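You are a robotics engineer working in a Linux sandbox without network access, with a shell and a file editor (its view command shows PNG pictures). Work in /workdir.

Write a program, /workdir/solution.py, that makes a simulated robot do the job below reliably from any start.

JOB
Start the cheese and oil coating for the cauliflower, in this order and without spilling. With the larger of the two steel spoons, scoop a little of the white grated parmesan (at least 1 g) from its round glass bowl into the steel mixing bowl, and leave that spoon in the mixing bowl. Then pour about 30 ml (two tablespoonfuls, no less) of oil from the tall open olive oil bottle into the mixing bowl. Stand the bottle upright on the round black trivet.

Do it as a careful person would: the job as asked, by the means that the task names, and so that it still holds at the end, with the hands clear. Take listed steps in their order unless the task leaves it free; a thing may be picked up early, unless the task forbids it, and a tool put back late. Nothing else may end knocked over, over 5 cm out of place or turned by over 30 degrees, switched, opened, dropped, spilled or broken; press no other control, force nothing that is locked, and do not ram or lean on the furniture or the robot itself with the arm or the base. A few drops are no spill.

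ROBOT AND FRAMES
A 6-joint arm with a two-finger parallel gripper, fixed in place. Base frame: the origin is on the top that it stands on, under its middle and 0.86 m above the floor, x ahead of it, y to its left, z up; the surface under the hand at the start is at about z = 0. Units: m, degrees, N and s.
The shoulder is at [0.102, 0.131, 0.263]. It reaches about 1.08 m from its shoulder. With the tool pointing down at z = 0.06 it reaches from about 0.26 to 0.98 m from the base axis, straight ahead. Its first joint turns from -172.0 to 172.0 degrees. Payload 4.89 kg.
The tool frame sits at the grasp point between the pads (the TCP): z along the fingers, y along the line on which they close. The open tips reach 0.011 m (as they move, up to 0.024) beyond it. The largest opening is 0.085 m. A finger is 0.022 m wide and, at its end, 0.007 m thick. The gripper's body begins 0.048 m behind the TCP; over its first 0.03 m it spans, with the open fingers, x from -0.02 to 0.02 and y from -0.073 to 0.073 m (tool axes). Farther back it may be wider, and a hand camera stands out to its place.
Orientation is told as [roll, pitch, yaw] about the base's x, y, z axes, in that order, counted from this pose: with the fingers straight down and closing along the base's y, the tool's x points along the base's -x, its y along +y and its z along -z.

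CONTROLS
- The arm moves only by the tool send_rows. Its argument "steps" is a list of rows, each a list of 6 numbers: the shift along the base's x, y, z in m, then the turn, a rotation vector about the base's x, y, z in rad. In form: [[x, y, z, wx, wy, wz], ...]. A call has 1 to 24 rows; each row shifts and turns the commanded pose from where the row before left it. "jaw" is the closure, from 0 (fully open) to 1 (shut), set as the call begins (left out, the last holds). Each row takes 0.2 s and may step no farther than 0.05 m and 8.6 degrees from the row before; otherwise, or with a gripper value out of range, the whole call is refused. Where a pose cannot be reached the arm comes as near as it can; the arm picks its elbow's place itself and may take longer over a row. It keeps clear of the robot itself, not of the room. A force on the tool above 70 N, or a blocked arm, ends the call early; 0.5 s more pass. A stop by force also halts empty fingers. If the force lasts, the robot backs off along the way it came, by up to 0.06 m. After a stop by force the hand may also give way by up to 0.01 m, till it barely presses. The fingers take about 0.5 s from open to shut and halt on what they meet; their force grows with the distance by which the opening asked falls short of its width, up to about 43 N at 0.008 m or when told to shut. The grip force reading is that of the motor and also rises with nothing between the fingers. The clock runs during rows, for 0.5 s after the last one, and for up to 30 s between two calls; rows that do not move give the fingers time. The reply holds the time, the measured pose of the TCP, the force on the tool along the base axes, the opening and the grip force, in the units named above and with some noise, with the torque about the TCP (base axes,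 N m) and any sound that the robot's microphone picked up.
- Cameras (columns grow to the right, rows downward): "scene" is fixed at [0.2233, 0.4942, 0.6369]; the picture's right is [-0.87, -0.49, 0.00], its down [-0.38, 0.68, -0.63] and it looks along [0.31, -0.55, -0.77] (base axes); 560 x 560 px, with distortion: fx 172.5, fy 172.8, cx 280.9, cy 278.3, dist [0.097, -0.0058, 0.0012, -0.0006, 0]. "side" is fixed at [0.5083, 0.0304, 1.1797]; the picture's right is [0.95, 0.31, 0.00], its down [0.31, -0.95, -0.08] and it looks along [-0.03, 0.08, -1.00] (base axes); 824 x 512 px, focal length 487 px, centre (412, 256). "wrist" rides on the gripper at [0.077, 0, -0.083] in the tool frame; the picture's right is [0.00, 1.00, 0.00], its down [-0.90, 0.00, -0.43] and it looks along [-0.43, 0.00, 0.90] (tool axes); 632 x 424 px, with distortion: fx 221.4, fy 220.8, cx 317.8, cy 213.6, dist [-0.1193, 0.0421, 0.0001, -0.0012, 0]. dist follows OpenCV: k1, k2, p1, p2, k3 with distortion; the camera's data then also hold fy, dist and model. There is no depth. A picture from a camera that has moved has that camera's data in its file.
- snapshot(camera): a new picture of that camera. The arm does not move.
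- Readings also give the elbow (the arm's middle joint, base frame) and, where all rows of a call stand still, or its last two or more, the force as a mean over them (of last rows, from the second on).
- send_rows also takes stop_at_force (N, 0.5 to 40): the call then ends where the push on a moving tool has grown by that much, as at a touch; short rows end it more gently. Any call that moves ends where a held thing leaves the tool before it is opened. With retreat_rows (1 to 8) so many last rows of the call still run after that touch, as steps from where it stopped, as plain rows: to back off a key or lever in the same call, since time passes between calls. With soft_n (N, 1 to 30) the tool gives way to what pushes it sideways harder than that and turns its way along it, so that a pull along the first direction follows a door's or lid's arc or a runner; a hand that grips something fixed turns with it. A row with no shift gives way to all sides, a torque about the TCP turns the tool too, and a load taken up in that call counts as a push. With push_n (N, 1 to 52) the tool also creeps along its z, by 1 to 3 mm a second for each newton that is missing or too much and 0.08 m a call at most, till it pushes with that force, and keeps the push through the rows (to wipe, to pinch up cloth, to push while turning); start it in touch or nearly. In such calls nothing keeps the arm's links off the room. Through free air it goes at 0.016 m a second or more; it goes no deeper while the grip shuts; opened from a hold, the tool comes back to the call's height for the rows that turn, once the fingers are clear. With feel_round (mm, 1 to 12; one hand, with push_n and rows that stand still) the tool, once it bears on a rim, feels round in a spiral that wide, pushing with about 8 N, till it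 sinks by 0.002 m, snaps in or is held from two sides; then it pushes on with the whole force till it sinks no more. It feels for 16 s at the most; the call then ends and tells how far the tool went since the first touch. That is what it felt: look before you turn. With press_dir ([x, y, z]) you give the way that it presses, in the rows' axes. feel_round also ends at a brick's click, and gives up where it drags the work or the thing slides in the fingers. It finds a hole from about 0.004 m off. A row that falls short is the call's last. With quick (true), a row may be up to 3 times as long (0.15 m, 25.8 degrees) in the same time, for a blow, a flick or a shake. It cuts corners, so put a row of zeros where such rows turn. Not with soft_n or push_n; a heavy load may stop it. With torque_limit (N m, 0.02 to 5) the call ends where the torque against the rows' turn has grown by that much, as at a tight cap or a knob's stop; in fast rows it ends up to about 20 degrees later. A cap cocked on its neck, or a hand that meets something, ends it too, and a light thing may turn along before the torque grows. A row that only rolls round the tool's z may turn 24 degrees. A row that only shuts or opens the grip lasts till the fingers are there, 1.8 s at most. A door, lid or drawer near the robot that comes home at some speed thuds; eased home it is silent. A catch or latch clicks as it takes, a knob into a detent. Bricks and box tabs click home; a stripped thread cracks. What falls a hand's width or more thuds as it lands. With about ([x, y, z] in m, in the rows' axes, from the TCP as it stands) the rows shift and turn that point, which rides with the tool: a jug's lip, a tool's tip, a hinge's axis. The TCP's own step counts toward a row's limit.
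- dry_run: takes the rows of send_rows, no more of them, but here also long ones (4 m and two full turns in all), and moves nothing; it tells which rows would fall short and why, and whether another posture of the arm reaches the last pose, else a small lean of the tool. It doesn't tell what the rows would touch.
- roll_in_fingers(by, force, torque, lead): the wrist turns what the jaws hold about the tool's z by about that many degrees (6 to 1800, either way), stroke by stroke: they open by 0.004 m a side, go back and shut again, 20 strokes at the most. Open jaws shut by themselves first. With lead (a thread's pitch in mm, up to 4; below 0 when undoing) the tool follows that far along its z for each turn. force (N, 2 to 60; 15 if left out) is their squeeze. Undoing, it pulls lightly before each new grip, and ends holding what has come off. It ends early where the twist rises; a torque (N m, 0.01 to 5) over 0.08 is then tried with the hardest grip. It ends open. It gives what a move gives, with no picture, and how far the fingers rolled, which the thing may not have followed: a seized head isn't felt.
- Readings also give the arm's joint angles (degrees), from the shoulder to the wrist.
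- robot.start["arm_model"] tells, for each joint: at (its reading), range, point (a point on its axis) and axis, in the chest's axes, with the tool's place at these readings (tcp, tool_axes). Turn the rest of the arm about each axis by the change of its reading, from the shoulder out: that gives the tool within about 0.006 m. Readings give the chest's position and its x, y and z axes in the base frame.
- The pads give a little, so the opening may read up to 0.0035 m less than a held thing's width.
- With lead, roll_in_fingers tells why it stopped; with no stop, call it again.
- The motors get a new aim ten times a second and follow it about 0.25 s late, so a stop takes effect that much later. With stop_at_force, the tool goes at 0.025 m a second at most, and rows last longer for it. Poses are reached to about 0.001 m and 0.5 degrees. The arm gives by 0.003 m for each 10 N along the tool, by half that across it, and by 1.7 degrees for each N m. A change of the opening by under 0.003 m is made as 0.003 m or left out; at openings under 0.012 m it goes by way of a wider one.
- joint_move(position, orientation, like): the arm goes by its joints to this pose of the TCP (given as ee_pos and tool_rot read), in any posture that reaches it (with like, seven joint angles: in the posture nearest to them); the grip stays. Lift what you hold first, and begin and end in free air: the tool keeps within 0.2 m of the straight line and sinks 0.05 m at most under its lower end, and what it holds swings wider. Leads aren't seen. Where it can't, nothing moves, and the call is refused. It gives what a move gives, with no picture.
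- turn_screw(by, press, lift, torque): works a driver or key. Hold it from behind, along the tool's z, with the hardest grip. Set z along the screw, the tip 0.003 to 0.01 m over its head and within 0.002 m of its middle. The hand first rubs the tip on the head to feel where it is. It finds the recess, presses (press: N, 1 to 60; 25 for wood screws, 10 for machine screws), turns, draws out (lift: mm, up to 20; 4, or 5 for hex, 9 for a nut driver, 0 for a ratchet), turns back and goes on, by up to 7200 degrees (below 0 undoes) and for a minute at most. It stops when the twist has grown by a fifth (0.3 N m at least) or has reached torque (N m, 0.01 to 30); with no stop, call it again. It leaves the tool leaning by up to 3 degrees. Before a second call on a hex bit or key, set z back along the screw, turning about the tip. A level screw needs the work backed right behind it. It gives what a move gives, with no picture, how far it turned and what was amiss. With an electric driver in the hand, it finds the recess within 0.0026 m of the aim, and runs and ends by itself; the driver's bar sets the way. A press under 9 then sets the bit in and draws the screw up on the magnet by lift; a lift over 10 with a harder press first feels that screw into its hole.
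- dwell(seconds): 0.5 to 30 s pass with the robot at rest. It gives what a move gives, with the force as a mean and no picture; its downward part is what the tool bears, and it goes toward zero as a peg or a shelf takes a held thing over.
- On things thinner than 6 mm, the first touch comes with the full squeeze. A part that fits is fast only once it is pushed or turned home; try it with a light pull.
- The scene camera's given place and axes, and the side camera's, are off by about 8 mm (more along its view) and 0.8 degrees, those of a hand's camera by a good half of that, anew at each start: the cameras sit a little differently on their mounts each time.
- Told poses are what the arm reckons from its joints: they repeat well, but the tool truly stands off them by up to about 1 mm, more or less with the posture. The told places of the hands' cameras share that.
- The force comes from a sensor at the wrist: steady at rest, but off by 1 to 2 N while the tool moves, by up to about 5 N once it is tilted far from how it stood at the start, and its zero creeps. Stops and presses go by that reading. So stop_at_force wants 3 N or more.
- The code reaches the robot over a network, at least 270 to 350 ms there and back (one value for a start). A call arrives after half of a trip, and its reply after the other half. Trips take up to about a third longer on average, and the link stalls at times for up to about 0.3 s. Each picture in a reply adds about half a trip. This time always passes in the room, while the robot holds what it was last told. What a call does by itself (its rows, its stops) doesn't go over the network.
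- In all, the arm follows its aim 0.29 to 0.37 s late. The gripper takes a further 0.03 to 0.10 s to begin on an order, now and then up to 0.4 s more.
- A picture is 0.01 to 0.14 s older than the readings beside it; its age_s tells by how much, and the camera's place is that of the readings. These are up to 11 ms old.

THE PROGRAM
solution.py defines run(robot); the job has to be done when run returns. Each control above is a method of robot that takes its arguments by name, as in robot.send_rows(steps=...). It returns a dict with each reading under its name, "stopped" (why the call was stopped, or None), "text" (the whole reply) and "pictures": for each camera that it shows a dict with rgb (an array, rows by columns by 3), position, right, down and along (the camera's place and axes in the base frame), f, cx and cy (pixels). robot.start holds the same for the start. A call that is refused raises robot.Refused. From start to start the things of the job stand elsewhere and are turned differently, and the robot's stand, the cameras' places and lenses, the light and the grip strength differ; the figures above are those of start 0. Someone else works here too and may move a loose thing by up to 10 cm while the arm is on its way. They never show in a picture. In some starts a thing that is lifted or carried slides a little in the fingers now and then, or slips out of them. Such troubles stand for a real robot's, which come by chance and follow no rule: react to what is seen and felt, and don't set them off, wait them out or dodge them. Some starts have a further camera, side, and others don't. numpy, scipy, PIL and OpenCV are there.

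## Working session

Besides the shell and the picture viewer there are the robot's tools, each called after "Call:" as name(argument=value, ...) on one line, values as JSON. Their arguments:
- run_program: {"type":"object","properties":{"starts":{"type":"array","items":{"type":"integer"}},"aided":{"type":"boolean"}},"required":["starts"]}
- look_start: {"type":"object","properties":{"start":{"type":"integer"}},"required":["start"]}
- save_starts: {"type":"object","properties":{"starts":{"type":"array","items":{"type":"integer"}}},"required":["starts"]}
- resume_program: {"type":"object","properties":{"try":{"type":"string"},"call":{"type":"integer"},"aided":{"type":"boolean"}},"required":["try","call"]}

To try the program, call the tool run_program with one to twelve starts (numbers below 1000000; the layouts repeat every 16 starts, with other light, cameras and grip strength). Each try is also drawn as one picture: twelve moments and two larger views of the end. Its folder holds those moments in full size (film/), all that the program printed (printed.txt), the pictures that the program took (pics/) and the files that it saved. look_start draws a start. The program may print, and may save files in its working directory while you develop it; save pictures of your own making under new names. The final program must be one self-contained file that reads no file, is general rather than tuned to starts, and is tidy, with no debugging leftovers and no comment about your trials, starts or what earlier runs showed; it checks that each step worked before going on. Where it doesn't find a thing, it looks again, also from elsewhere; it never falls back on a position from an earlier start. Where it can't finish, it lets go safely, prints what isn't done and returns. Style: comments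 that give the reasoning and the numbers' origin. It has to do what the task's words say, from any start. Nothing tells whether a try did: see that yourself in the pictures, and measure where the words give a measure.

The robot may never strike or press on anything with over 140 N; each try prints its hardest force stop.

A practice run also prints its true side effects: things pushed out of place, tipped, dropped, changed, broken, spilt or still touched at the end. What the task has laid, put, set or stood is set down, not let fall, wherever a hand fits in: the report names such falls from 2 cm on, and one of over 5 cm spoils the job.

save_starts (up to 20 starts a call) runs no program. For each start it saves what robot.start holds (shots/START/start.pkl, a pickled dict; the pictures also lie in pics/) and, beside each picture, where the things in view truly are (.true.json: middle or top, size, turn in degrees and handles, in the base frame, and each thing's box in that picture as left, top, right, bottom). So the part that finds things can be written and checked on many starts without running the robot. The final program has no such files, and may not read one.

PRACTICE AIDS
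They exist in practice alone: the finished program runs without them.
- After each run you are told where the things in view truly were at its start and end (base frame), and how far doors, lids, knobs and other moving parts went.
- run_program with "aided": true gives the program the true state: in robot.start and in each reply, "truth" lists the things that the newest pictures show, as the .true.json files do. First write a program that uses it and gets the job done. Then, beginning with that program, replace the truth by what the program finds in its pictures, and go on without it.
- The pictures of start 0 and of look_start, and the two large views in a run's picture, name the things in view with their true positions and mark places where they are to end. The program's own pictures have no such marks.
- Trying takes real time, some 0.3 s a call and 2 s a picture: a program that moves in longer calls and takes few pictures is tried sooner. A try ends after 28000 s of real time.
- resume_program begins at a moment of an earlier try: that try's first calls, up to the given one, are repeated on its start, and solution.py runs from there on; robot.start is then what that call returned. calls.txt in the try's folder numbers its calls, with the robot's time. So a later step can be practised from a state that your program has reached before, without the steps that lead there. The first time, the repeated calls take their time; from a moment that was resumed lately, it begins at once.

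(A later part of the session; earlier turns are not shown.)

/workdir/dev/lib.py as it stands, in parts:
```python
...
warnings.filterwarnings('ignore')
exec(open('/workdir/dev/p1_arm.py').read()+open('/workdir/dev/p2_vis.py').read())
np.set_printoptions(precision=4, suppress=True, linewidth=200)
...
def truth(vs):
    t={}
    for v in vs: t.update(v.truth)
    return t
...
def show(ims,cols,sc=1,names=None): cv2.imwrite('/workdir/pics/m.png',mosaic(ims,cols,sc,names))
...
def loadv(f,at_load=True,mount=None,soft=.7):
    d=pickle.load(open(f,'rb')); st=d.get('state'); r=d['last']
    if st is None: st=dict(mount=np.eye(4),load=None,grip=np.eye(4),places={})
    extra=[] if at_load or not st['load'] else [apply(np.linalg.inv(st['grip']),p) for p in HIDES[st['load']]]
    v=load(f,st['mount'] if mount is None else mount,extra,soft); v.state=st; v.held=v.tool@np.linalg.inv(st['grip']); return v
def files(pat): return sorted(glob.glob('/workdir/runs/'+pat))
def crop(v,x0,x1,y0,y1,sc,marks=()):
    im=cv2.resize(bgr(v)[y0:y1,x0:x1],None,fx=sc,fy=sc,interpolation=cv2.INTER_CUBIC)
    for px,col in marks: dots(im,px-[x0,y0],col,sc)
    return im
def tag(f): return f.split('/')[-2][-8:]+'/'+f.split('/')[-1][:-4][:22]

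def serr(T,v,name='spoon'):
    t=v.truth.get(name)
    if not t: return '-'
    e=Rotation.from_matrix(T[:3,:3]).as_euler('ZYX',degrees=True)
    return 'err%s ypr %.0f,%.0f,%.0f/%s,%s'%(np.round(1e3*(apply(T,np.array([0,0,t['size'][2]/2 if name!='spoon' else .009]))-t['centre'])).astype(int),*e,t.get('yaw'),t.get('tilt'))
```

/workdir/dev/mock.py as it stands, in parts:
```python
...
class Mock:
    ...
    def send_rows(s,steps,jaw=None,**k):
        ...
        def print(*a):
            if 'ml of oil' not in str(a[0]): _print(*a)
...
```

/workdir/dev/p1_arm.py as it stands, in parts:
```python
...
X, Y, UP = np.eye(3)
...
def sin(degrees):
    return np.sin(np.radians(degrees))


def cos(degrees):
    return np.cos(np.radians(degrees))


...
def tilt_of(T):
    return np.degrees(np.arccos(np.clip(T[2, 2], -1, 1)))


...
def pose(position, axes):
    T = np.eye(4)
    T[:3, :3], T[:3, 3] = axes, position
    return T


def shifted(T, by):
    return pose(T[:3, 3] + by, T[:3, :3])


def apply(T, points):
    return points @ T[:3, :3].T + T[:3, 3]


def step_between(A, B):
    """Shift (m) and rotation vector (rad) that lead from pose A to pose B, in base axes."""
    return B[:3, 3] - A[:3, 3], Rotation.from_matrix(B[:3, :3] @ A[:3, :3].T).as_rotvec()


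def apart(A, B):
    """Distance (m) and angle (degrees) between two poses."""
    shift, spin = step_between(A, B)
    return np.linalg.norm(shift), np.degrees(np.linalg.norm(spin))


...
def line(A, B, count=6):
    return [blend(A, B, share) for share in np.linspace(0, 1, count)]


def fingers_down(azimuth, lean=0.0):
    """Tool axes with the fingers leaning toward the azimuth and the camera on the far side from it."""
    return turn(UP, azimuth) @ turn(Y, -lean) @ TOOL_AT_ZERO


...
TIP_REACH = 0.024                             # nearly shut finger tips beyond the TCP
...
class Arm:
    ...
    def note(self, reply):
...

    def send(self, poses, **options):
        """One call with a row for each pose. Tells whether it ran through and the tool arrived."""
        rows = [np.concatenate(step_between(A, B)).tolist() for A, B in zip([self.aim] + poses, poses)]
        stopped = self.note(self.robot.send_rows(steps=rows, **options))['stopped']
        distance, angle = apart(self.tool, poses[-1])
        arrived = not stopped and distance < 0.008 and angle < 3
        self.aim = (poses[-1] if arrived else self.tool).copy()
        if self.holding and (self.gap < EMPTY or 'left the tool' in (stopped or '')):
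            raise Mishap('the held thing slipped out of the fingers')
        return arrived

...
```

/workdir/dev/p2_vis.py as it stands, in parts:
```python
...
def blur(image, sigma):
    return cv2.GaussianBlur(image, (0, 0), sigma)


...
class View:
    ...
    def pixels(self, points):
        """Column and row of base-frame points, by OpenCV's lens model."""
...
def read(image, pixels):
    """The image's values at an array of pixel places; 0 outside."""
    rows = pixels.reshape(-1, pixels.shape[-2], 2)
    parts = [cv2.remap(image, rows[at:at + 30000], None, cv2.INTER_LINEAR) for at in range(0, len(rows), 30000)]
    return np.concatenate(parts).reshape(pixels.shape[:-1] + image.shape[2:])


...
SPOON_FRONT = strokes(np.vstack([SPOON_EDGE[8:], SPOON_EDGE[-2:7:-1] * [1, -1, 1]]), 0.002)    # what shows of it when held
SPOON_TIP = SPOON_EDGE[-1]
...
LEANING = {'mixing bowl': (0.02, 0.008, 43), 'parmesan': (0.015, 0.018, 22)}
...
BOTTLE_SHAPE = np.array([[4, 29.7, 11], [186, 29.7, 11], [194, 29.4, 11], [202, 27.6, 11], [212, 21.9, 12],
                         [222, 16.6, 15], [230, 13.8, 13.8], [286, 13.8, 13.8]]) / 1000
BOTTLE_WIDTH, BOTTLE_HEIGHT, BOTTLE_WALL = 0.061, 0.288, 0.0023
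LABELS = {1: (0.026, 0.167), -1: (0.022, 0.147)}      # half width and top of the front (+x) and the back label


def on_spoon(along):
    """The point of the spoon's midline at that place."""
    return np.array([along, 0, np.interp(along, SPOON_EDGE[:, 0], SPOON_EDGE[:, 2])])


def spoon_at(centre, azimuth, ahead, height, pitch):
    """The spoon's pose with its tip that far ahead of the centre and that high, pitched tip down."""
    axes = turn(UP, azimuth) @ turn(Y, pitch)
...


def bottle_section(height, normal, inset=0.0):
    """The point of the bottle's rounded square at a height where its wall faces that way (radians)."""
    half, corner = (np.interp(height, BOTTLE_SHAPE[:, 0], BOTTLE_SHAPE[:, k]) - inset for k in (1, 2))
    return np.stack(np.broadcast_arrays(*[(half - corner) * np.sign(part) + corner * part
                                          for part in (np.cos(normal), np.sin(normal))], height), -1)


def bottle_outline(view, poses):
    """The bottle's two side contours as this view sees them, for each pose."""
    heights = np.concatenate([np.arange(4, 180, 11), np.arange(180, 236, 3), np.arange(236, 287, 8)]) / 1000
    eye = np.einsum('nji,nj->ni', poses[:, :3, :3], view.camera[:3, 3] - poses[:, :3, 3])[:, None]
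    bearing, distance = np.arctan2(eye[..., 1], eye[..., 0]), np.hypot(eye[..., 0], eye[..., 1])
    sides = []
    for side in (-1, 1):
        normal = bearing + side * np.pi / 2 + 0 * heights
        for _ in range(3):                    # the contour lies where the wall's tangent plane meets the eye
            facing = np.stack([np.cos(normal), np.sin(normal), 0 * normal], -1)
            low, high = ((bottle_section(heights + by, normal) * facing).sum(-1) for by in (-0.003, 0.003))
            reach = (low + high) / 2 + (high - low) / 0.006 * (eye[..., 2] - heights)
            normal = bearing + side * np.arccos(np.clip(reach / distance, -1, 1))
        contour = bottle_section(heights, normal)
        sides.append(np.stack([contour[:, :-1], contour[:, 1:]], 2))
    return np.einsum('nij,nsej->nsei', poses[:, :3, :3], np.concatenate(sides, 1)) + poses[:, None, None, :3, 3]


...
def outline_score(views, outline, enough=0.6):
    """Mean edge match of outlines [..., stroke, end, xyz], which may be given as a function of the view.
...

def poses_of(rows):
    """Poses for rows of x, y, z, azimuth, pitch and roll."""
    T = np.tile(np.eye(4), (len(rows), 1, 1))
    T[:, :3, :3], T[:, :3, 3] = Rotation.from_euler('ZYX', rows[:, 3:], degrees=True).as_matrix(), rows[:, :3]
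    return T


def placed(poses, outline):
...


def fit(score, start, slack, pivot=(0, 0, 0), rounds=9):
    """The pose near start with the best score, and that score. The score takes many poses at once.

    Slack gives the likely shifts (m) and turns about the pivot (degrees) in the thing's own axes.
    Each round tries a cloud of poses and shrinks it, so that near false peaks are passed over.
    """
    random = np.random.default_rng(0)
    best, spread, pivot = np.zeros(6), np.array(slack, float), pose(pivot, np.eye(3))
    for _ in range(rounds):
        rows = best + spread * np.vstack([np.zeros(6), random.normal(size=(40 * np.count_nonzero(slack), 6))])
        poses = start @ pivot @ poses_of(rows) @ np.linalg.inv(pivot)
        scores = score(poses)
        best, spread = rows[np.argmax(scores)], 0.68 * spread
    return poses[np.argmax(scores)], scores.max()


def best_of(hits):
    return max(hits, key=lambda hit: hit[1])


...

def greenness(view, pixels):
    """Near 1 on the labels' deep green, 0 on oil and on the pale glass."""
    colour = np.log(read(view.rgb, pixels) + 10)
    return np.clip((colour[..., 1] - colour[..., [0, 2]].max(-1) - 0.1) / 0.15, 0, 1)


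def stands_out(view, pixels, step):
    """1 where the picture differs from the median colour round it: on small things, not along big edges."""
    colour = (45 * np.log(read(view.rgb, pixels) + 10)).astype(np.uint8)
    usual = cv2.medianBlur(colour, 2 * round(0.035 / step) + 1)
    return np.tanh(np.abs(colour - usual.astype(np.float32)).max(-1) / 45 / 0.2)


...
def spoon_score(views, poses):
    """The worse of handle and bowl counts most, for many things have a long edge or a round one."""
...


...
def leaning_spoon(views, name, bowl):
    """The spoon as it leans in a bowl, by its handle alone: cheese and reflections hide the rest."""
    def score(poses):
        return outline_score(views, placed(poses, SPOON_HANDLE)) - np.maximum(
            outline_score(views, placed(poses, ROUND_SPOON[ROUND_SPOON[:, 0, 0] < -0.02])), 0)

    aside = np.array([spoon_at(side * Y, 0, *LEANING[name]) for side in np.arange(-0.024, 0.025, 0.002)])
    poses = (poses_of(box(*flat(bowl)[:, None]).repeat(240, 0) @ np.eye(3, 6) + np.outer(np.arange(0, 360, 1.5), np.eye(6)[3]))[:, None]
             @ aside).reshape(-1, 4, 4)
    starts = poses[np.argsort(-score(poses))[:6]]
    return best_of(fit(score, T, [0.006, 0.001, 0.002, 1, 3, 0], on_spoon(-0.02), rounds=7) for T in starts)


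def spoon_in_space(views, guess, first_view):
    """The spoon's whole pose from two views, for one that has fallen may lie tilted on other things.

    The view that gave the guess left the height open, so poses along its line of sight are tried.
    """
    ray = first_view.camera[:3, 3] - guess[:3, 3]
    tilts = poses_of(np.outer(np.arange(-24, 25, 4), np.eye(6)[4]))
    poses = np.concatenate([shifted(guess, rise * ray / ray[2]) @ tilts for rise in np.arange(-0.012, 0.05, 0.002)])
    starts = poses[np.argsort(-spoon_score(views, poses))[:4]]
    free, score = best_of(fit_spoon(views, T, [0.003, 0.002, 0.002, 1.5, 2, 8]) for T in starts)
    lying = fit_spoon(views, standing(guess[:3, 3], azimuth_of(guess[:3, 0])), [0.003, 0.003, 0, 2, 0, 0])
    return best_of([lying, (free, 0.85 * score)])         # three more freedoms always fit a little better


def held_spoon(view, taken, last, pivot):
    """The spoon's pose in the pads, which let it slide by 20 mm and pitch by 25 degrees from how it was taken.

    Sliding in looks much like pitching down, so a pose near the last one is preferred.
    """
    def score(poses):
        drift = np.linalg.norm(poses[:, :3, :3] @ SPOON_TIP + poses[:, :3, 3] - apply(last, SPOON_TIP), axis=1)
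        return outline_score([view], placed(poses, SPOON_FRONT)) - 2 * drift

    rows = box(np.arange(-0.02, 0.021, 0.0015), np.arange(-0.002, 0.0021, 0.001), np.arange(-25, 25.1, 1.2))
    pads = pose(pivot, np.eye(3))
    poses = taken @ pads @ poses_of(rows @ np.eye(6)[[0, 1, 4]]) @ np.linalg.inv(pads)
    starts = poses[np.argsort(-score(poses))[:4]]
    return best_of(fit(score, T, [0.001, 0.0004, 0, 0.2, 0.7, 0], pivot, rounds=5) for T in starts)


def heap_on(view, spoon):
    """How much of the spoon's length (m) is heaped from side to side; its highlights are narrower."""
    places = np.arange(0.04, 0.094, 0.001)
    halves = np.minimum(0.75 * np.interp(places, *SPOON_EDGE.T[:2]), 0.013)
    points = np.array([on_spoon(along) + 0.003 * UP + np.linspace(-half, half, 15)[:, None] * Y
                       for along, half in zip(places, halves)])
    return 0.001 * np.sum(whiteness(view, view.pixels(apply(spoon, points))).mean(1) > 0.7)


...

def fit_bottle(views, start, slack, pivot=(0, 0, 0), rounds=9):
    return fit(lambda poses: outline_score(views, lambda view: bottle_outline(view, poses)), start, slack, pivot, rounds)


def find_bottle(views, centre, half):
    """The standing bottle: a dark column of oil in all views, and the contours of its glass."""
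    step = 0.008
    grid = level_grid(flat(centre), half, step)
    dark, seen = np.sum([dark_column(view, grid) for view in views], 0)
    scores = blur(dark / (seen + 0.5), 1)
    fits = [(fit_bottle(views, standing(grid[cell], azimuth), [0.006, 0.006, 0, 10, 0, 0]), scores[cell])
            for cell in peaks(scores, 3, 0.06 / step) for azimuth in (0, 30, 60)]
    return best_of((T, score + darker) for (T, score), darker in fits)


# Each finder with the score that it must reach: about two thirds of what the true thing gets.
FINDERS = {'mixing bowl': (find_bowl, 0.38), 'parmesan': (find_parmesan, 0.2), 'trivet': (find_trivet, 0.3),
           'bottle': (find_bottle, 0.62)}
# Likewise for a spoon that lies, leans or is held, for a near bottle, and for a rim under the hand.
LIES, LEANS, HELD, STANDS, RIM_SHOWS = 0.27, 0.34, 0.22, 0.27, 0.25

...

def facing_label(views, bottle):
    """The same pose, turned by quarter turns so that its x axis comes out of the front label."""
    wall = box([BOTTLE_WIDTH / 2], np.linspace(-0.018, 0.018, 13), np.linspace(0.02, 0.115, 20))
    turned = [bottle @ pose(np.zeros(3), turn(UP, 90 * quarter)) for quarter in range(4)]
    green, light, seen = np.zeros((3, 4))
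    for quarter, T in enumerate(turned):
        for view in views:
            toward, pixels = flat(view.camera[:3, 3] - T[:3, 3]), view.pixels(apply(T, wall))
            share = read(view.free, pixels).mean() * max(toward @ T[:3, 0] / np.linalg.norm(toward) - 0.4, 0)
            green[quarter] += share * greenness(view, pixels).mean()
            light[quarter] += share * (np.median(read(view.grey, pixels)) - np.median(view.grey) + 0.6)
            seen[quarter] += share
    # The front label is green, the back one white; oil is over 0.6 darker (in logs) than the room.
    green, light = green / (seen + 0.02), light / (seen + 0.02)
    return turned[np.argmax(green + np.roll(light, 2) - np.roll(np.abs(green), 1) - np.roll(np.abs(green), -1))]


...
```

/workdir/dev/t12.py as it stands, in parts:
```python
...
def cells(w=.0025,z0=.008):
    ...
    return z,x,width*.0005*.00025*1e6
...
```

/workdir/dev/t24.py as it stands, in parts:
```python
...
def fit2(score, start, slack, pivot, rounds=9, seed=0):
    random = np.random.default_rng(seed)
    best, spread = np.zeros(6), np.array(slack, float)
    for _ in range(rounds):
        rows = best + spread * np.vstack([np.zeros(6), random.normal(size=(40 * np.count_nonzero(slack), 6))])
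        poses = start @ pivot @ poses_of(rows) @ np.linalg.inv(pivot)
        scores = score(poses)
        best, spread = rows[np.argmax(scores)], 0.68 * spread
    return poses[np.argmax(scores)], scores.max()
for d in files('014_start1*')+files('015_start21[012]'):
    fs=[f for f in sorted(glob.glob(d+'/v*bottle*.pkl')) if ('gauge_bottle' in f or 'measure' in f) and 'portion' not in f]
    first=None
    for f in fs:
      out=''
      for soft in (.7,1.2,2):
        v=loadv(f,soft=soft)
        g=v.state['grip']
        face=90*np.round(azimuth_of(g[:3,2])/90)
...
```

View /workdir/pics/m.png

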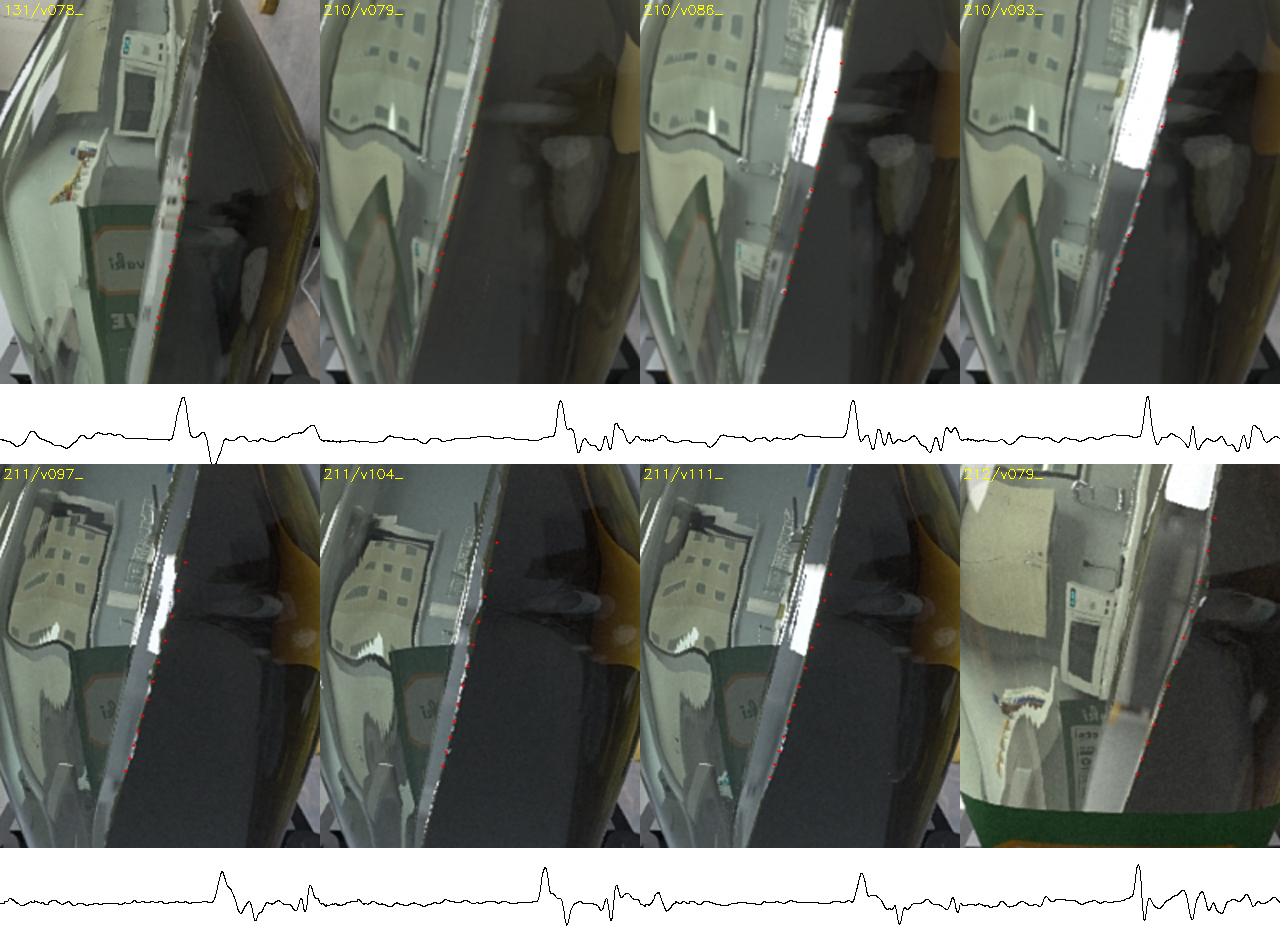

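```bash
cd /workdir/dev; cp p2_vis.py p2_vis_v3.py; cp p3_job.py p3_job_v2.py; cp p1_arm.py p1_arm_v1.py; python3 - <<'E'
import re
def sub(s,a,b):
    assert s.count(a)==1,(s.count(a),a); return s.replace(a,b)
def cut(s,a,b,new=''):
    i=s.index(a); j=s.index(b,i) if b else len(s); return s[:i]+new+s[j:]
s=open('p1_arm.py').read()
s=sub(s,'''    def send(self, poses, **options):
        """One call with a row for each pose. Tells whether it ran through and the tool arrived."""
        rows = [np.concatenate(step_between(A, B)).tolist() for A, B in zip([self.aim] + poses, poses)]
        stopped = self.note(self.robot.send_rows(steps=rows, **options))['stopped']
''','''    def rows(self, poses):
        return [np.concatenate(step_between(A, B)).tolist() for A, B in zip([self.aim] + poses, poses)]

    def reaches(self, path):
        """Whether the path keeps clear of the robot's own mast and shoulder, by a dry run of up to 24 rows."""
        picks = np.unique(np.linspace(0, len(path) - 1, 24).round().astype(int))
        return 'would fall short' not in self.robot.dry_run(steps=self.rows([path[i] for i in picks]))

    def send(self, poses, **options):
        """One call with a row for each pose. Tells whether it ran through and the tool arrived."""
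        stopped = self.note(self.robot.send_rows(steps=self.rows(poses), **options))['stopped']
''')
open('p1_arm.py','w').write(s)

s=open('p2_vis.py').read()
s=cut(s,"LABELS = {","\n\ndef on_spoon","LABEL_TOP = 0.167\n")
s=sub(s,"[222, 16.6, 15], [230, 13.8, 13.8], [286, 13.8, 13.8]]) / 1000\nBOTTLE_WIDTH, BOTTLE_HEIGHT, BOTTLE_WALL = 0.061, 0.288, 0.0023\nLABEL_TOP = 0.167\n",
 "[222, 16.6, 15], [230, 13.4, 13.4], [286, 13.4, 13.4]]) / 1000\nBOTTLE_HEIGHT, BOTTLE_WALL, MOUTH_RADIUS, LABEL_TOP = 0.288, 0.0023, 0.0105, 0.167\n")
s=sub(s,'''def bottle_section(height, normal, inset=0.0):
    """The point of the bottle's rounded square at a height where its wall faces that way (radians)."""
    half, corner = (np.interp(height, BOTTLE_SHAPE[:, 0], BOTTLE_SHAPE[:, k]) - inset for k in (1, 2))
''','''def bottle_section(height, normal):
    """The point of the bottle's rounded square at a height where its wall faces that way (radians)."""
    half, corner = (np.interp(height, BOTTLE_SHAPE[:, 0], BOTTLE_SHAPE[:, k]) for k in (1, 2))
''')
s=sub(s,'''def bottle_outline(view, poses):''','''def bottle_hollow(height, across):
    """How far the bottle's inside reaches to either side of a point in its middle plane."""
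    half, corner = (np.interp(height, BOTTLE_SHAPE[:, 0], BOTTLE_SHAPE[:, k]) - BOTTLE_WALL for k in (1, 2))
    into_corner = np.maximum(np.abs(across) - half + corner, 0)
    return (half - corner + np.sqrt(np.maximum(corner ** 2 - into_corner ** 2, 0))) * (np.abs(across) < half)


def bottle_outline(view, poses):''')
s=cut(s,"def greenness","def stands_out")
s=sub(s,'''def poses_of(rows):
    """Poses for rows of x, y, z, azimuth, pitch and roll."""
    T = np.tile(np.eye(4), (len(rows), 1, 1))
    T[:, :3, :3], T[:, :3, 3] = Rotation.from_euler('ZYX', rows[:, 3:], degrees=True).as_matrix(), rows[:, :3]
    return T
''','''def moves(rows, pivot=(0, 0, 0)):
    """Poses for rows of x, y, z, azimuth, pitch and roll; the turns are about the pivot."""
    T = np.tile(np.eye(4), (len(rows), 1, 1))
    T[:, :3, :3] = Rotation.from_euler('ZYX', rows[:, 3:], degrees=True).as_matrix()
    T[:, :3, 3] = rows[:, :3] + pivot - T[:, :3, :3] @ pivot
    return T


def all_moves(x=0, y=0, z=0, azimuth=0, pitch=0, pivot=(0, 0, 0)):
    """The moves for every combination of these values."""
    return moves(np.stack(np.meshgrid(x, y, z, azimuth, pitch, 0), -1).reshape(-1, 6), pivot)
''')
s=cut(s,"    best, spread, pivot = np.zeros(6)","def best_of",'''    best, spread = np.zeros(6), np.array(slack, float)
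    for _ in range(rounds):
        rows = best + spread * np.vstack([np.zeros(6), random.normal(size=(40 * np.count_nonzero(slack), 6))])
        poses = start @ moves(rows, pivot)
        scores = score(poses)
        best, spread = rows[np.argmax(scores)], 0.68 * spread
    return poses[np.argmax(scores)], scores.max()


def fit_best(score, poses, slack, pivot=(0, 0, 0), rounds=9):
    """The best fit that starts from one of the five most promising poses."""
    return best_of(fit(score, T, slack, pivot, rounds) for T in poses[np.argsort(-score(poses))[:5]])


''')
s=cut(s,"    aside = np.array([spoon_at(side","def spoon_in_space",'''    poses = all_moves(*bowl[:2], azimuth=np.arange(0, 360, 1.5))[:, None] @ all_moves(y=np.arange(-0.024, 0.025, 0.002))
    return fit_best(score, poses.reshape(-1, 4, 4) @ spoon_at(np.zeros(3), 0, *LEANING[name]),
                    [0.006, 0.001, 0.002, 1, 3, 0], on_spoon(-0.02), rounds=7)


''')
s=cut(s,"    tilts = poses_of(","    lying = fit_spoon",'''    tilts = all_moves(pitch=np.arange(-24, 25, 4))
    poses = np.concatenate([shifted(guess, rise * ray / ray[2]) @ tilts for rise in np.arange(-0.012, 0.05, 0.002)])
    free, score = fit_best(lambda poses: spoon_score(views, poses), poses, [0.003, 0.002, 0.002, 1.5, 2, 8])
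''')
s=cut(s,"def held_spoon","def heap_on",'''def held_spoon(view, taken, last, pads):
    """The spoon's pose in the pads, which let it slide and pitch from how it was taken.

    Sliding in looks much like pitching down, so a pose near the last one is preferred.
    """
    def score(poses):
        drift = np.linalg.norm(poses[:, :3, :3] @ SPOON_TIP + poses[:, :3, 3] - apply(last, SPOON_TIP), axis=1)
        return outline_score([view], placed(poses, SPOON_FRONT)) - 2 * np.minimum(drift, 0.03)

    pitches = all_moves(y=np.arange(-0.002, 0.0021, 0.001), pitch=np.arange(-25, 60, 1.2), pivot=pads)
    poses = taken @ pitches[:, None] @ all_moves(x=np.arange(-0.02, 0.021, 0.0015))
    return fit_best(score, poses.reshape(-1, 4, 4), [0.001, 0.0004, 0, 0.2, 0.7, 0], pads, rounds=5)


''')
s=cut(s,"def fit_bottle(","def find_bottle",'''def bottle_score(views, poses):
    return outline_score(views, lambda view: bottle_outline(view, poses))


def fit_bottle(views, start, slack):
    return fit(lambda poses: bottle_score(views, poses), start, slack)


''')
s=sub(s,'''# Each finder with the score''','''def held_bottle(view, last, pads):
    """The bottle's pose in the pads, between which it can slide down and pitch.

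    Coming nearer looks much like pitching, but nothing pushes it that way: a pose without it is preferred.
    """
    def score(poses):
        return bottle_score([view], poses) - 10 * np.abs(np.einsum('ni,ni->n', poses[:, :3, 0], poses[:, :3, 3] - grasp) + pads[0])

    grasp, slack = apply(last, pads), [0.001, 0.001, 0.002, 1, 1, 0]
    poses = last @ all_moves(pitch=np.arange(-8, 9), pivot=pads)[:, None] @ all_moves(z=np.arange(-0.1, 0.01, 0.001))
    return best_of([fit(score, last, slack, pads), fit_best(score, poses.reshape(-1, 4, 4), slack, pads)])


def contour_prints(view, poses):
    """For each pose, the run of brightness across each stroke of the bottle's contours, at even contrast."""
    ends = view.pixels(bottle_outline(view, poses))
    middle, across = ends.mean(-2, keepdims=True), np.diff(ends, axis=-2)[..., ::-1] * [-1, 1]
    across /= np.linalg.norm(across, axis=-1, keepdims=True) + 1e-6
    runs = read(blur(view.grey, 0.8), np.float32(middle + np.arange(-5, 6)[:, None] * across))
    runs -= runs.mean(-1, keepdims=True)
    return read(view.free, middle) * runs / np.sqrt((runs ** 2).sum(-1, keepdims=True) + 0.02)


def track_bottle(view, last, pads, prints):
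    """The held bottle's pose by the prints of an earlier picture, and their likeness (1 at best).

    Glass has several edges side by side, among which a fresh fit wanders by a millimetre, or 3 ml.
    """
    def score(poses):
        return (contour_prints(view, poses) * prints).sum((1, 2)) / (prints ** 2).sum()

    return fit_best(score, last @ all_moves(z=np.arange(-0.04, 0.01, 0.001)), [0.0005, 0, 0.0007, 0.5, 0.7, 0], pads)


# Each finder with the score''')
s=cut(s,"def facing_label",None,'''def oil_surface(view, bottle):
    """How high the oil stands over the foot's middle in the tilted bottle, and how clearly that shows.

    At 70 degrees or more it draws a line on the near wall above the labels, dark below and light above.
    """
    up, heights = bottle[2, :3], np.arange(LABEL_TOP + 0.004, 0.2, 0.001)
    surfaces = heights.mean() * up[2] + np.arange(-0.024, 0.012, 0.00002)
    across = (surfaces[:, None] - up[2] * heights) / up[1]
    near = -bottle_hollow(heights, across)
    wall = np.stack(np.broadcast_arrays(near, across - near * up[0] / up[1], heights), -1)
    # The smoothing is about a pixel wide; the gain makes a step to twice the brightness count nearly 1.
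    rise = gaussian_filter1d(read(view.grey, view.pixels(apply(bottle, wall))), 12, axis=0, order=1)
    scores = (np.tanh(60 * rise) * (near < -0.015)).mean(1)
    return surfaces[np.argmax(scores)], scores.max()


class Oil:
    """What the bottle holds and how it runs out, reckoned from its inner shape in small cells."""

    # The head is the ml that stand over the level at which the flow begins. Over a round lip the
    # stream grows with its square; RATE (1 / ml s) is the weir formula's for this mouth and surface.
    CELL, RATE, HEAD = 0.0005, 0.0019, 75.0

    def __init__(self):
        self.heights, self.across = np.meshgrid(np.arange(0.008, BOTTLE_HEIGHT, self.CELL), np.arange(-0.03, 0.03, self.CELL))
        self.cells = 2e6 * bottle_hollow(self.heights, self.across) * self.CELL ** 2
        self.poured = 0.0
        self.clinging = 45.0                  # ml that surface tension holds over the lip: a film of 3.5 mm

    def volume(self, up, surface):
        """The ml under a surface; up is given in the bottle's axes."""
        return np.sum(self.cells * np.clip((surface - self.heights * up[2] - self.across * up[1]) / self.CELL + 0.5, 0, 1))

    def tilt_for(self, volume, head):
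        tilts = np.arange(70, 100)
        kept = np.array([self.volume((0, -sin(tilt), cos(tilt)), BOTTLE_HEIGHT * cos(tilt) - MOUTH_RADIUS * sin(tilt))
                         for tilt in tilts])
        return np.interp(head + self.clinging - volume, -kept, tilts)

    def seconds_for(self, portion):
        return portion / (self.RATE * self.HEAD * (self.HEAD - portion))

    def count(self, portion, seconds):
        """Add a measured portion. It tells what the head really was, and most of the error is mended."""
        self.poured += portion
        portion = max(portion, 0)
        self.clinging += 0.7 * (self.HEAD - portion / 2 - np.sqrt(portion ** 2 / 4 + portion / (self.RATE * seconds)))
''')
s=sub(s,"# Likewise for a spoon that lies, leans or is held, for a near bottle, and for a rim under the hand.\nLIES, LEANS, HELD, STANDS, RIM_SHOWS = 0.27, 0.34, 0.22, 0.27, 0.25",
"# Likewise for a spoon that lies, leans or is held, a near bottle, a rim under the hand and the oil's line.\nLIES, LEANS, HELD, STANDS, RIM_SHOWS, OIL_SHOWS = 0.27, 0.34, 0.22, 0.27, 0.25, 0.42")
open('p2_vis.py','w').write(s)
E
grep -n "poses_of\|BOTTLE_WIDTH\|LABELS" p2_vis.py p3_job.py
cat > t30.py <<'E'
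from lib import *
SPOON_HOLD=-.012
SPOON_GRIP = pose(SPOON_HOLD * X + 0.0023 * UP - TIP_REACH * fingers_down(180, -4)[:, 2], fingers_down(180, -4))
for f in files('015_start2*/v*gauge_spoon*.pkl'):
    v=loadv(f,soft=1.2); t=time.time()
    last=v.held if '208' not in f else v.tool@np.linalg.inv(SPOON_GRIP)
    T,sc=held_spoon(v,v.tool@np.linalg.inv(SPOON_GRIP),last,on_spoon(SPOON_HOLD))
    tr=v.truth.get('spoon'); 
    if tr is None: continue
    g=np.linalg.inv(T)@v.tool
    if sc<.38 or apart(g,SPOON_GRIP)[1]>5 or abs(tilt_of(T)-tr['tilt'])>3: print(tag(f),'%.2f'%sc,serr(T,v),'turned %.1f slid %.1f'%(apart(g,SPOON_GRIP)[1],1000*(apply(g@np.linalg.inv(SPOON_GRIP),on_spoon(SPOON_HOLD))[0]-SPOON_HOLD)),'%.1fs'%(time.time()-t))
E
python3 t30.py
```

```text
start208/v029_gauge_spoon-pick_ 0.45 err[-3  3  7] ypr -167,37,0/-167.0,30 turned 36.7 slid -5.1 0.8s
start208/v035_gauge_spoon-bring 0.26 err[-6 14 24] ypr 110,-19,0/109.0,30 turned 19.2 slid -12.4 0.6s
start208/v039_gauge_spoon-scoop 0.19 err[-15  48 -17] ypr 109,5,-0/-72.0,99 turned 16.6 slid -23.0 0.6s
start209/v036_gauge_spoon-bring 0.41 err[0 1 2] ypr 69,11,-0/70.0,6 turned 13.0 slid -1.8 0.7s
start210/v038_gauge_spoon-scoop 0.35 err[0 2 1] ypr 70,-3,-0/70.0,1 turned 1.9 slid -2.6 0.6s
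start211/v043_gauge_spoon-bring 0.36 err[ 1 -1 -1] ypr -90,0,-0/-89.0,2 turned 2.3 slid -0.1 0.6s
start211/v051_gauge_spoon-bring 0.37 err[-1  0 -1] ypr -161,1,0/-160.0,2 turned 3.2 slid 0.1 0.6s
start211/v058_gauge_spoon-leave 0.36 err[-1  0 -1] ypr 100,0,0/101.0,2 turned 2.8 slid -0.6 0.6s
start212/v037_gauge_spoon-scoop 0.38 err[-8 14 10] ypr 120,-24,-0/120.0,4 turned 26.3 slid -13.7 0.7s
start213/v044_gauge_spoon-pick_ 0.49 err[ 0  0 -1] ypr -82,-0,-0/-81.0,5 turned 2.6 slid -5.6 0.6s
start213/v054_gauge_spoon-leave 0.38 err[ 1 -1 -1] ypr 70,-1,0/71.0,3 turned 1.7 slid -5.2 0.6s
start214/v047_gauge_spoon-pick_ 0.34 err[-3 -1 -6] ypr -132,16,0/-134.0,14 turned 16.0 slid -5.5 0.7s
start214/v051_gauge_spoon-bring 0.34 err[-3  4 -6] ypr 119,2,0/116.0,22 turned 18.2 slid -5.5 0.7s
start214/v055_gauge_spoon-scoop 0.33 err[-3  2 -5] ypr 120,-1,0/118.0,24 turned 17.6 slid -3.9 0.6s
start216/v034_gauge_spoon-bring 0.49 err[2 1 1] ypr 61,5,0/61.0,5 turned 5.7 slid -0.6 0.8s
```

```bash
cd /workdir/dev; cat > t31.py <<'E'
from lib import *
SPOON_HOLD=-.012
SPOON_GRIP = pose(SPOON_HOLD * X + 0.0023 * UP - TIP_REACH * fingers_down(180, -4)[:, 2], fingers_down(180, -4))
ims=[];names=[]
for k in ('208/v029','208/v035','212/v037','209/v036','214/v051','210/v038'):
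    f=files('015_start'+k+'*')[0]; v=loadv(f,soft=1.2); tk=v.tool@np.linalg.inv(SPOON_GRIP); pads=on_spoon(SPOON_HOLD)
    T,sc=held_spoon(v,tk,v.held if '208' not in f else tk,pads)
    ps=np.arange(-25,60,2.); best=[]
    for p in ps:
        P=(tk@all_moves(y=np.arange(-.002,.0021,.001),pitch=p,pivot=pads)[:,None]@all_moves(x=np.arange(-.02,.021,.001))).reshape(-1,4,4)
        s=outline_score([v],placed(P,SPOON_FRONT)); best.append((s.max(),(s.argmax()%41)-20))
    print(k,' '.join('%d:%.2f/%d'%(p,a,b) for p,(a,b) in zip(ps,best) if a>.24))
    ims.append(crop(v,220,420,0,280,2.1,[(v.pixels(apply(T,SPOON_FRONT[:,0])),(0,0,255))])); names.append(k)
show(ims,3,1,names)
E
python3 t31.py
```

```text
208/v029 31:0.27/3 33:0.36/4 35:0.36/6 37:0.37/5 39:0.38/6 41:0.34/7 43:0.33/7 45:0.33/8 47:0.32/9 49:0.29/16 51:0.26/12 53:0.25/14 55:0.25/15 57:0.25/17 59:0.28/19
208/v035 -21:0.28/14 -19:0.26/14 -17:0.27/11 39:0.24/6 41:0.24/9 43:0.24/14 45:0.26/18
212/v037 -25:0.34/11 -23:0.30/11 -21:0.28/8 -19:0.25/7 -13:0.24/3 -7:0.29/1 -5:0.26/3 -3:0.29/-1 -1:0.30/-1 1:0.27/-4 3:0.27/-3
209/v036 -25:0.26/14 -23:0.27/12 -21:0.29/13 -19:0.30/10 -17:0.32/7 -15:0.30/6 -13:0.26/6 -11:0.25/5 -3:0.25/-8 -1:0.28/-7 1:0.29/-6 3:0.31/-5 5:0.33/-3 7:0.37/-1 9:0.38/0 11:0.38/2 13:0.43/2 15:0.34/6 17:0.36/9 19:0.27/9 21:0.26/8 23:0.28/19
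214/v051 -25:0.34/8 -23:0.34/8 -21:0.29/4 -19:0.30/6 -17:0.26/-4 -15:0.27/-2 -13:0.29/0 -11:0.26/0 -9:0.29/3 -7:0.27/-1 -5:0.28/2 -3:0.26/-5 -1:0.25/-3 1:0.24/2 3:0.25/1 5:0.26/-9 7:0.26/3 9:0.29/4 11:0.27/4 13:0.26/4 15:0.29/4 17:0.29/4 19:0.30/6 21:0.28/4 23:0.26/4 25:0.25/4
210/v038 -25:0.33/9 -23:0.33/8 -21:0.26/10 -11:0.27/6 -9:0.30/5 -7:0.32/4 -5:0.29/4 -3:0.30/1 -1:0.30/1 1:0.28/1 3:0.25/-1
```

View /workdir/pics/m.png

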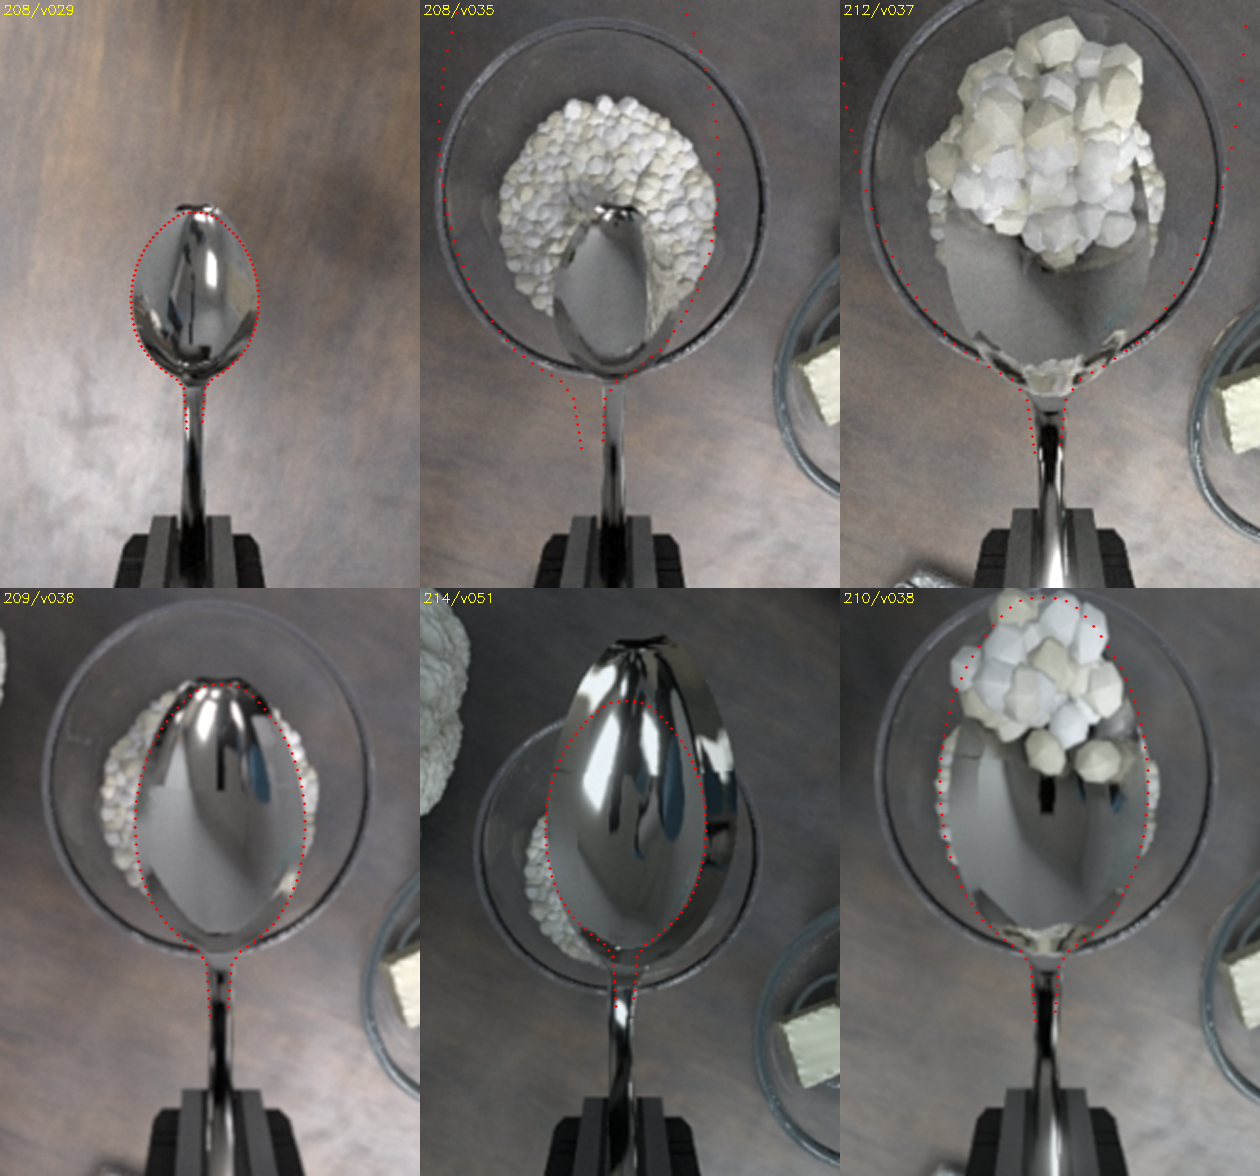

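```bash
cd /workdir/dev; cat > t30.py <<'E'
from lib import *
SPOON_HOLD=-.012
SPOON_GRIP = pose(SPOON_HOLD * X + 0.0023 * UP - TIP_REACH * fingers_down(180, -4)[:, 2], fingers_down(180, -4))
def grown(by):
    t=SPOON_FRONT[:,1]-SPOON_FRONT[:,0]; n=np.cross(UP,t); n/=np.linalg.norm(n,axis=1,keepdims=True)
    return (SPOON_FRONT+by*n[:,None])[::2]
def hs(view, taken, last, pads, W, B, PA):
    OUT=grown(B)
    def score(poses):
        moved=np.linalg.inv(last)@poses
        slide=np.abs(moved[:,0,:3]@pads+moved[:,0,3]-pads[0]); angle=np.degrees(np.arccos(np.clip((np.einsum('nii->n',moved)-2)/2,-1,1)))
        return outline_score([view], placed(poses, SPOON_FRONT)) - W*np.maximum(outline_score([view], placed(poses, OUT)),0) - 5*slide - PA*angle
    rows=np.stack(np.meshgrid(0,np.arange(-.0015,.0016,.0015),0,0,np.arange(-10, 60, 1.5),[-20,-10,0,10,20]),-1).reshape(-1,6)
    poses = taken @ moves(rows,pads)[:, None] @ all_moves(x=np.arange(-0.012, 0.0121, 0.002))
    return fit_best(score, poses.reshape(-1, 4, 4), [0.001, 0.0005, 0, 0.3, 0.8, 4], pads, rounds=6)
V=[]
for f in files('015_start2*/v*gauge_spoon*.pkl'):
    v=loadv(f,soft=1.2)
    if 'spoon' in v.truth: V.append((f,v))
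for W,B,PA in ((0,.002,.002),(.5,.002,.002),(.5,.003,.002)):
  print('==',W,B,PA); errs=[];scs=[]
  for f,v in V:
    t=time.time(); tk=v.tool@np.linalg.inv(SPOON_GRIP)
    last=v.held if not any(k in f for k in ('208','214','209')) else tk
    T,sc=hs(v,tk,last,on_spoon(SPOON_HOLD),W,B,PA)
    tr=v.truth['spoon']; g=np.linalg.inv(T)@v.tool
    e=abs(tilt_of(T)-tr['tilt'])
    if '208/v039' not in f: errs.append(e); scs.append(sc)
    if sc<.28 or apart(g,SPOON_GRIP)[1]>8 or e>3.5: print(tag(f)[5:18],'%.2f'%sc,serr(T,v),'turned %.1f'%(apart(g,SPOON_GRIP)[1]),'%.1fs'%(time.time()-t))
  print('mean err %.2f'%np.mean(errs),'score pct',np.percentile(scs,[0,10,50]).round(2))
E
python3 t30.py
```

```text
== 0 0.002 0.002
208/v029_gaug 0.42 err[-3  2  7] ypr -167,36,4/-167.0,30 turned 36.6 1.2s
208/v035_gaug 0.21 err[ 1  1 17] ypr 110,-4,16/109.0,30 turned 16.0 1.1s
208/v039_gaug 0.06 err[-11  28 -19] ypr 110,17,5/-72.0,99 turned 6.5 1.1s
209/v036_gaug 0.43 err[-1  1  3] ypr 69,8,13/70.0,6 turned 16.3 1.1s
210/v030_gaug 0.54 err[1 1 0] ypr -10,1,-4/-9.0,0 turned 3.8 1.1s
210/v034_gaug 0.42 err[1 2 0] ypr 70,0,-5/70.0,1 turned 4.9 1.1s
210/v038_gaug 0.35 err[1 4 2] ypr 70,-8,-5/70.0,1 turned 9.1 1.1s
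211/v051_gaug 0.39 err[-1 -1  0] ypr -162,-3,20/-160.0,2 turned 19.8 1.1s
213/v044_gaug 0.53 err[ 0  0 -1] ypr -81,-1,15/-81.0,5 turned 15.8 1.2s
213/v054_gaug 0.38 err[ 2 -1  0] ypr 70,-2,-6/71.0,3 turned 7.2 1.1s
214/v047_gaug 0.39 err[-3  1 -3] ypr -131,9,-22/-134.0,14 turned 23.8 1.1s
214/v051_gaug 0.33 err[-1  3 -6] ypr 119,-1,-14/116.0,22 turned 21.1 1.2s
214/v055_gaug 0.32 err[-1  3 -5] ypr 120,-3,-19/118.0,24 turned 24.4 1.1s
216/v030_gaug 0.51 err[2 0 1] ypr 45,1,-5/45.0,0 turned 4.9 1.1s
218/v030_gaug 0.56 err[ 0 -1  1] ypr 19,1,-10/19.0,1 turned 10.2 1.1s
mean err 3.32 score pct [0.21 0.35 0.48]
== 0.5 0.002 0.002
208/v029_gaug 0.39 err[-2  2  7] ypr -167,36,3/-167.0,30 turned 36.1 1.1s
208/v035_gaug 0.22 err[-3  2 15] ypr 110,5,0/109.0,30 turned 4.7 1.2s
208/v039_gaug 0.06 err[-10  23 -19] ypr 110,23,-0/-72.0,99 turned 1.4 1.1s
209/v036_gaug 0.40 err[1 0 3] ypr 70,7,-8/70.0,6 turned 12.3 1.1s
210/v034_gaug 0.37 err[1 0 0] ypr 71,-1,-11/70.0,1 turned 10.9 1.1s
210/v038_gaug 0.30 err[1 4 2] ypr 70,-7,-6/70.0,1 turned 8.6 1.1s
213/v044_gaug 0.51 err[ 0  0 -1] ypr -81,-1,11/-81.0,5 turned 11.2 1.2s
214/v047_gaug 0.35 err[-2  0 -4] ypr -133,12,-13/-134.0,14 turned 17.7 1.3s
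214/v051_gaug 0.33 err[-1  3 -6] ypr 119,-1,-15/116.0,22 turned 21.7 1.3s
214/v055_gaug 0.30 err[ 0  2 -4] ypr 120,-5,-25/118.0,24 turned 28.2 1.3s
216/v034_gaug 0.41 err[1 1 1] ypr 61,5,10/61.0,5 turned 11.5 1.1s
217/v034_gaug 0.40 err[-4 -3 -1] ypr -140,4,-5/-140.0,2 turned 7.0 1.1s
218/v030_gaug 0.53 err[ 0 -1  1] ypr 19,0,-10/19.0,1 turned 9.6 1.2s
mean err 2.81 score pct [0.22 0.31 0.44]
== 0.5 0.003 0.002
208/v029_gaug 0.43 err[-3  2  8] ypr -167,34,9/-167.0,30 turned 34.9 1.2s
208/v035_gaug 0.19 err[-2  4  3] ypr 109,42,24/109.0,30 turned 48.2 1.1s
208/v039_gaug 0.06 err[-10  23 -19] ypr 110,22,-0/-72.0,99 turned 1.1 1.2s
209/v036_gaug 0.39 err[1 0 3] ypr 70,7,-8/70.0,6 turned 12.2 1.2s
210/v030_gaug 0.53 err[1 0 0] ypr -9,0,-7/-9.0,0 turned 7.4 1.1s
210/v034_gaug 0.36 err[1 2 0] ypr 70,0,-5/70.0,1 turned 5.3 1.2s
210/v038_gaug 0.31 err[1 4 2] ypr 70,-8,-2/70.0,1 turned 7.6 1.1s
210/v040_gaug 0.43 err[1 0 0] ypr 20,3,-8/20.0,2 turned 8.0 1.2s
211/v043_gaug 0.32 err[-2  0 -3] ypr -90,7,-12/-89.0,2 turned 15.1 1.1s
211/v051_gaug 0.33 err[-1 -2  0] ypr -161,-5,12/-160.0,2 turned 12.3 1.1s
211/v055_gaug 0.36 err[-1 -1 -1] ypr -160,1,8/-159.0,3 turned 8.3 1.2s
213/v044_gaug 0.53 err[ 0  0 -2] ypr -81,-1,15/-81.0,5 turned 15.4 1.3s
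214/v047_gaug 0.36 err[-2  0 -5] ypr -132,13,-11/-134.0,14 turned 16.8 1.2s
214/v051_gaug 0.33 err[-1  3 -6] ypr 119,-1,-15/116.0,22 turned 21.6 1.3s
214/v055_gaug 0.30 err[-1  3 -5] ypr 120,-3,-14/118.0,24 turned 21.0 1.2s
216/v030_gaug 0.51 err[2 0 1] ypr 45,1,-5/45.0,0 turned 4.9 1.2s
216/v034_gaug 0.44 err[1 2 1] ypr 60,5,9/61.0,5 turned 10.2 1.3s
218/v030_gaug 0.55 err[ 0 -1  1] ypr 19,0,-9/19.0,1 turned 9.5 1.2s
mean err 3.47 score pct [0.19 0.32 0.45]
```

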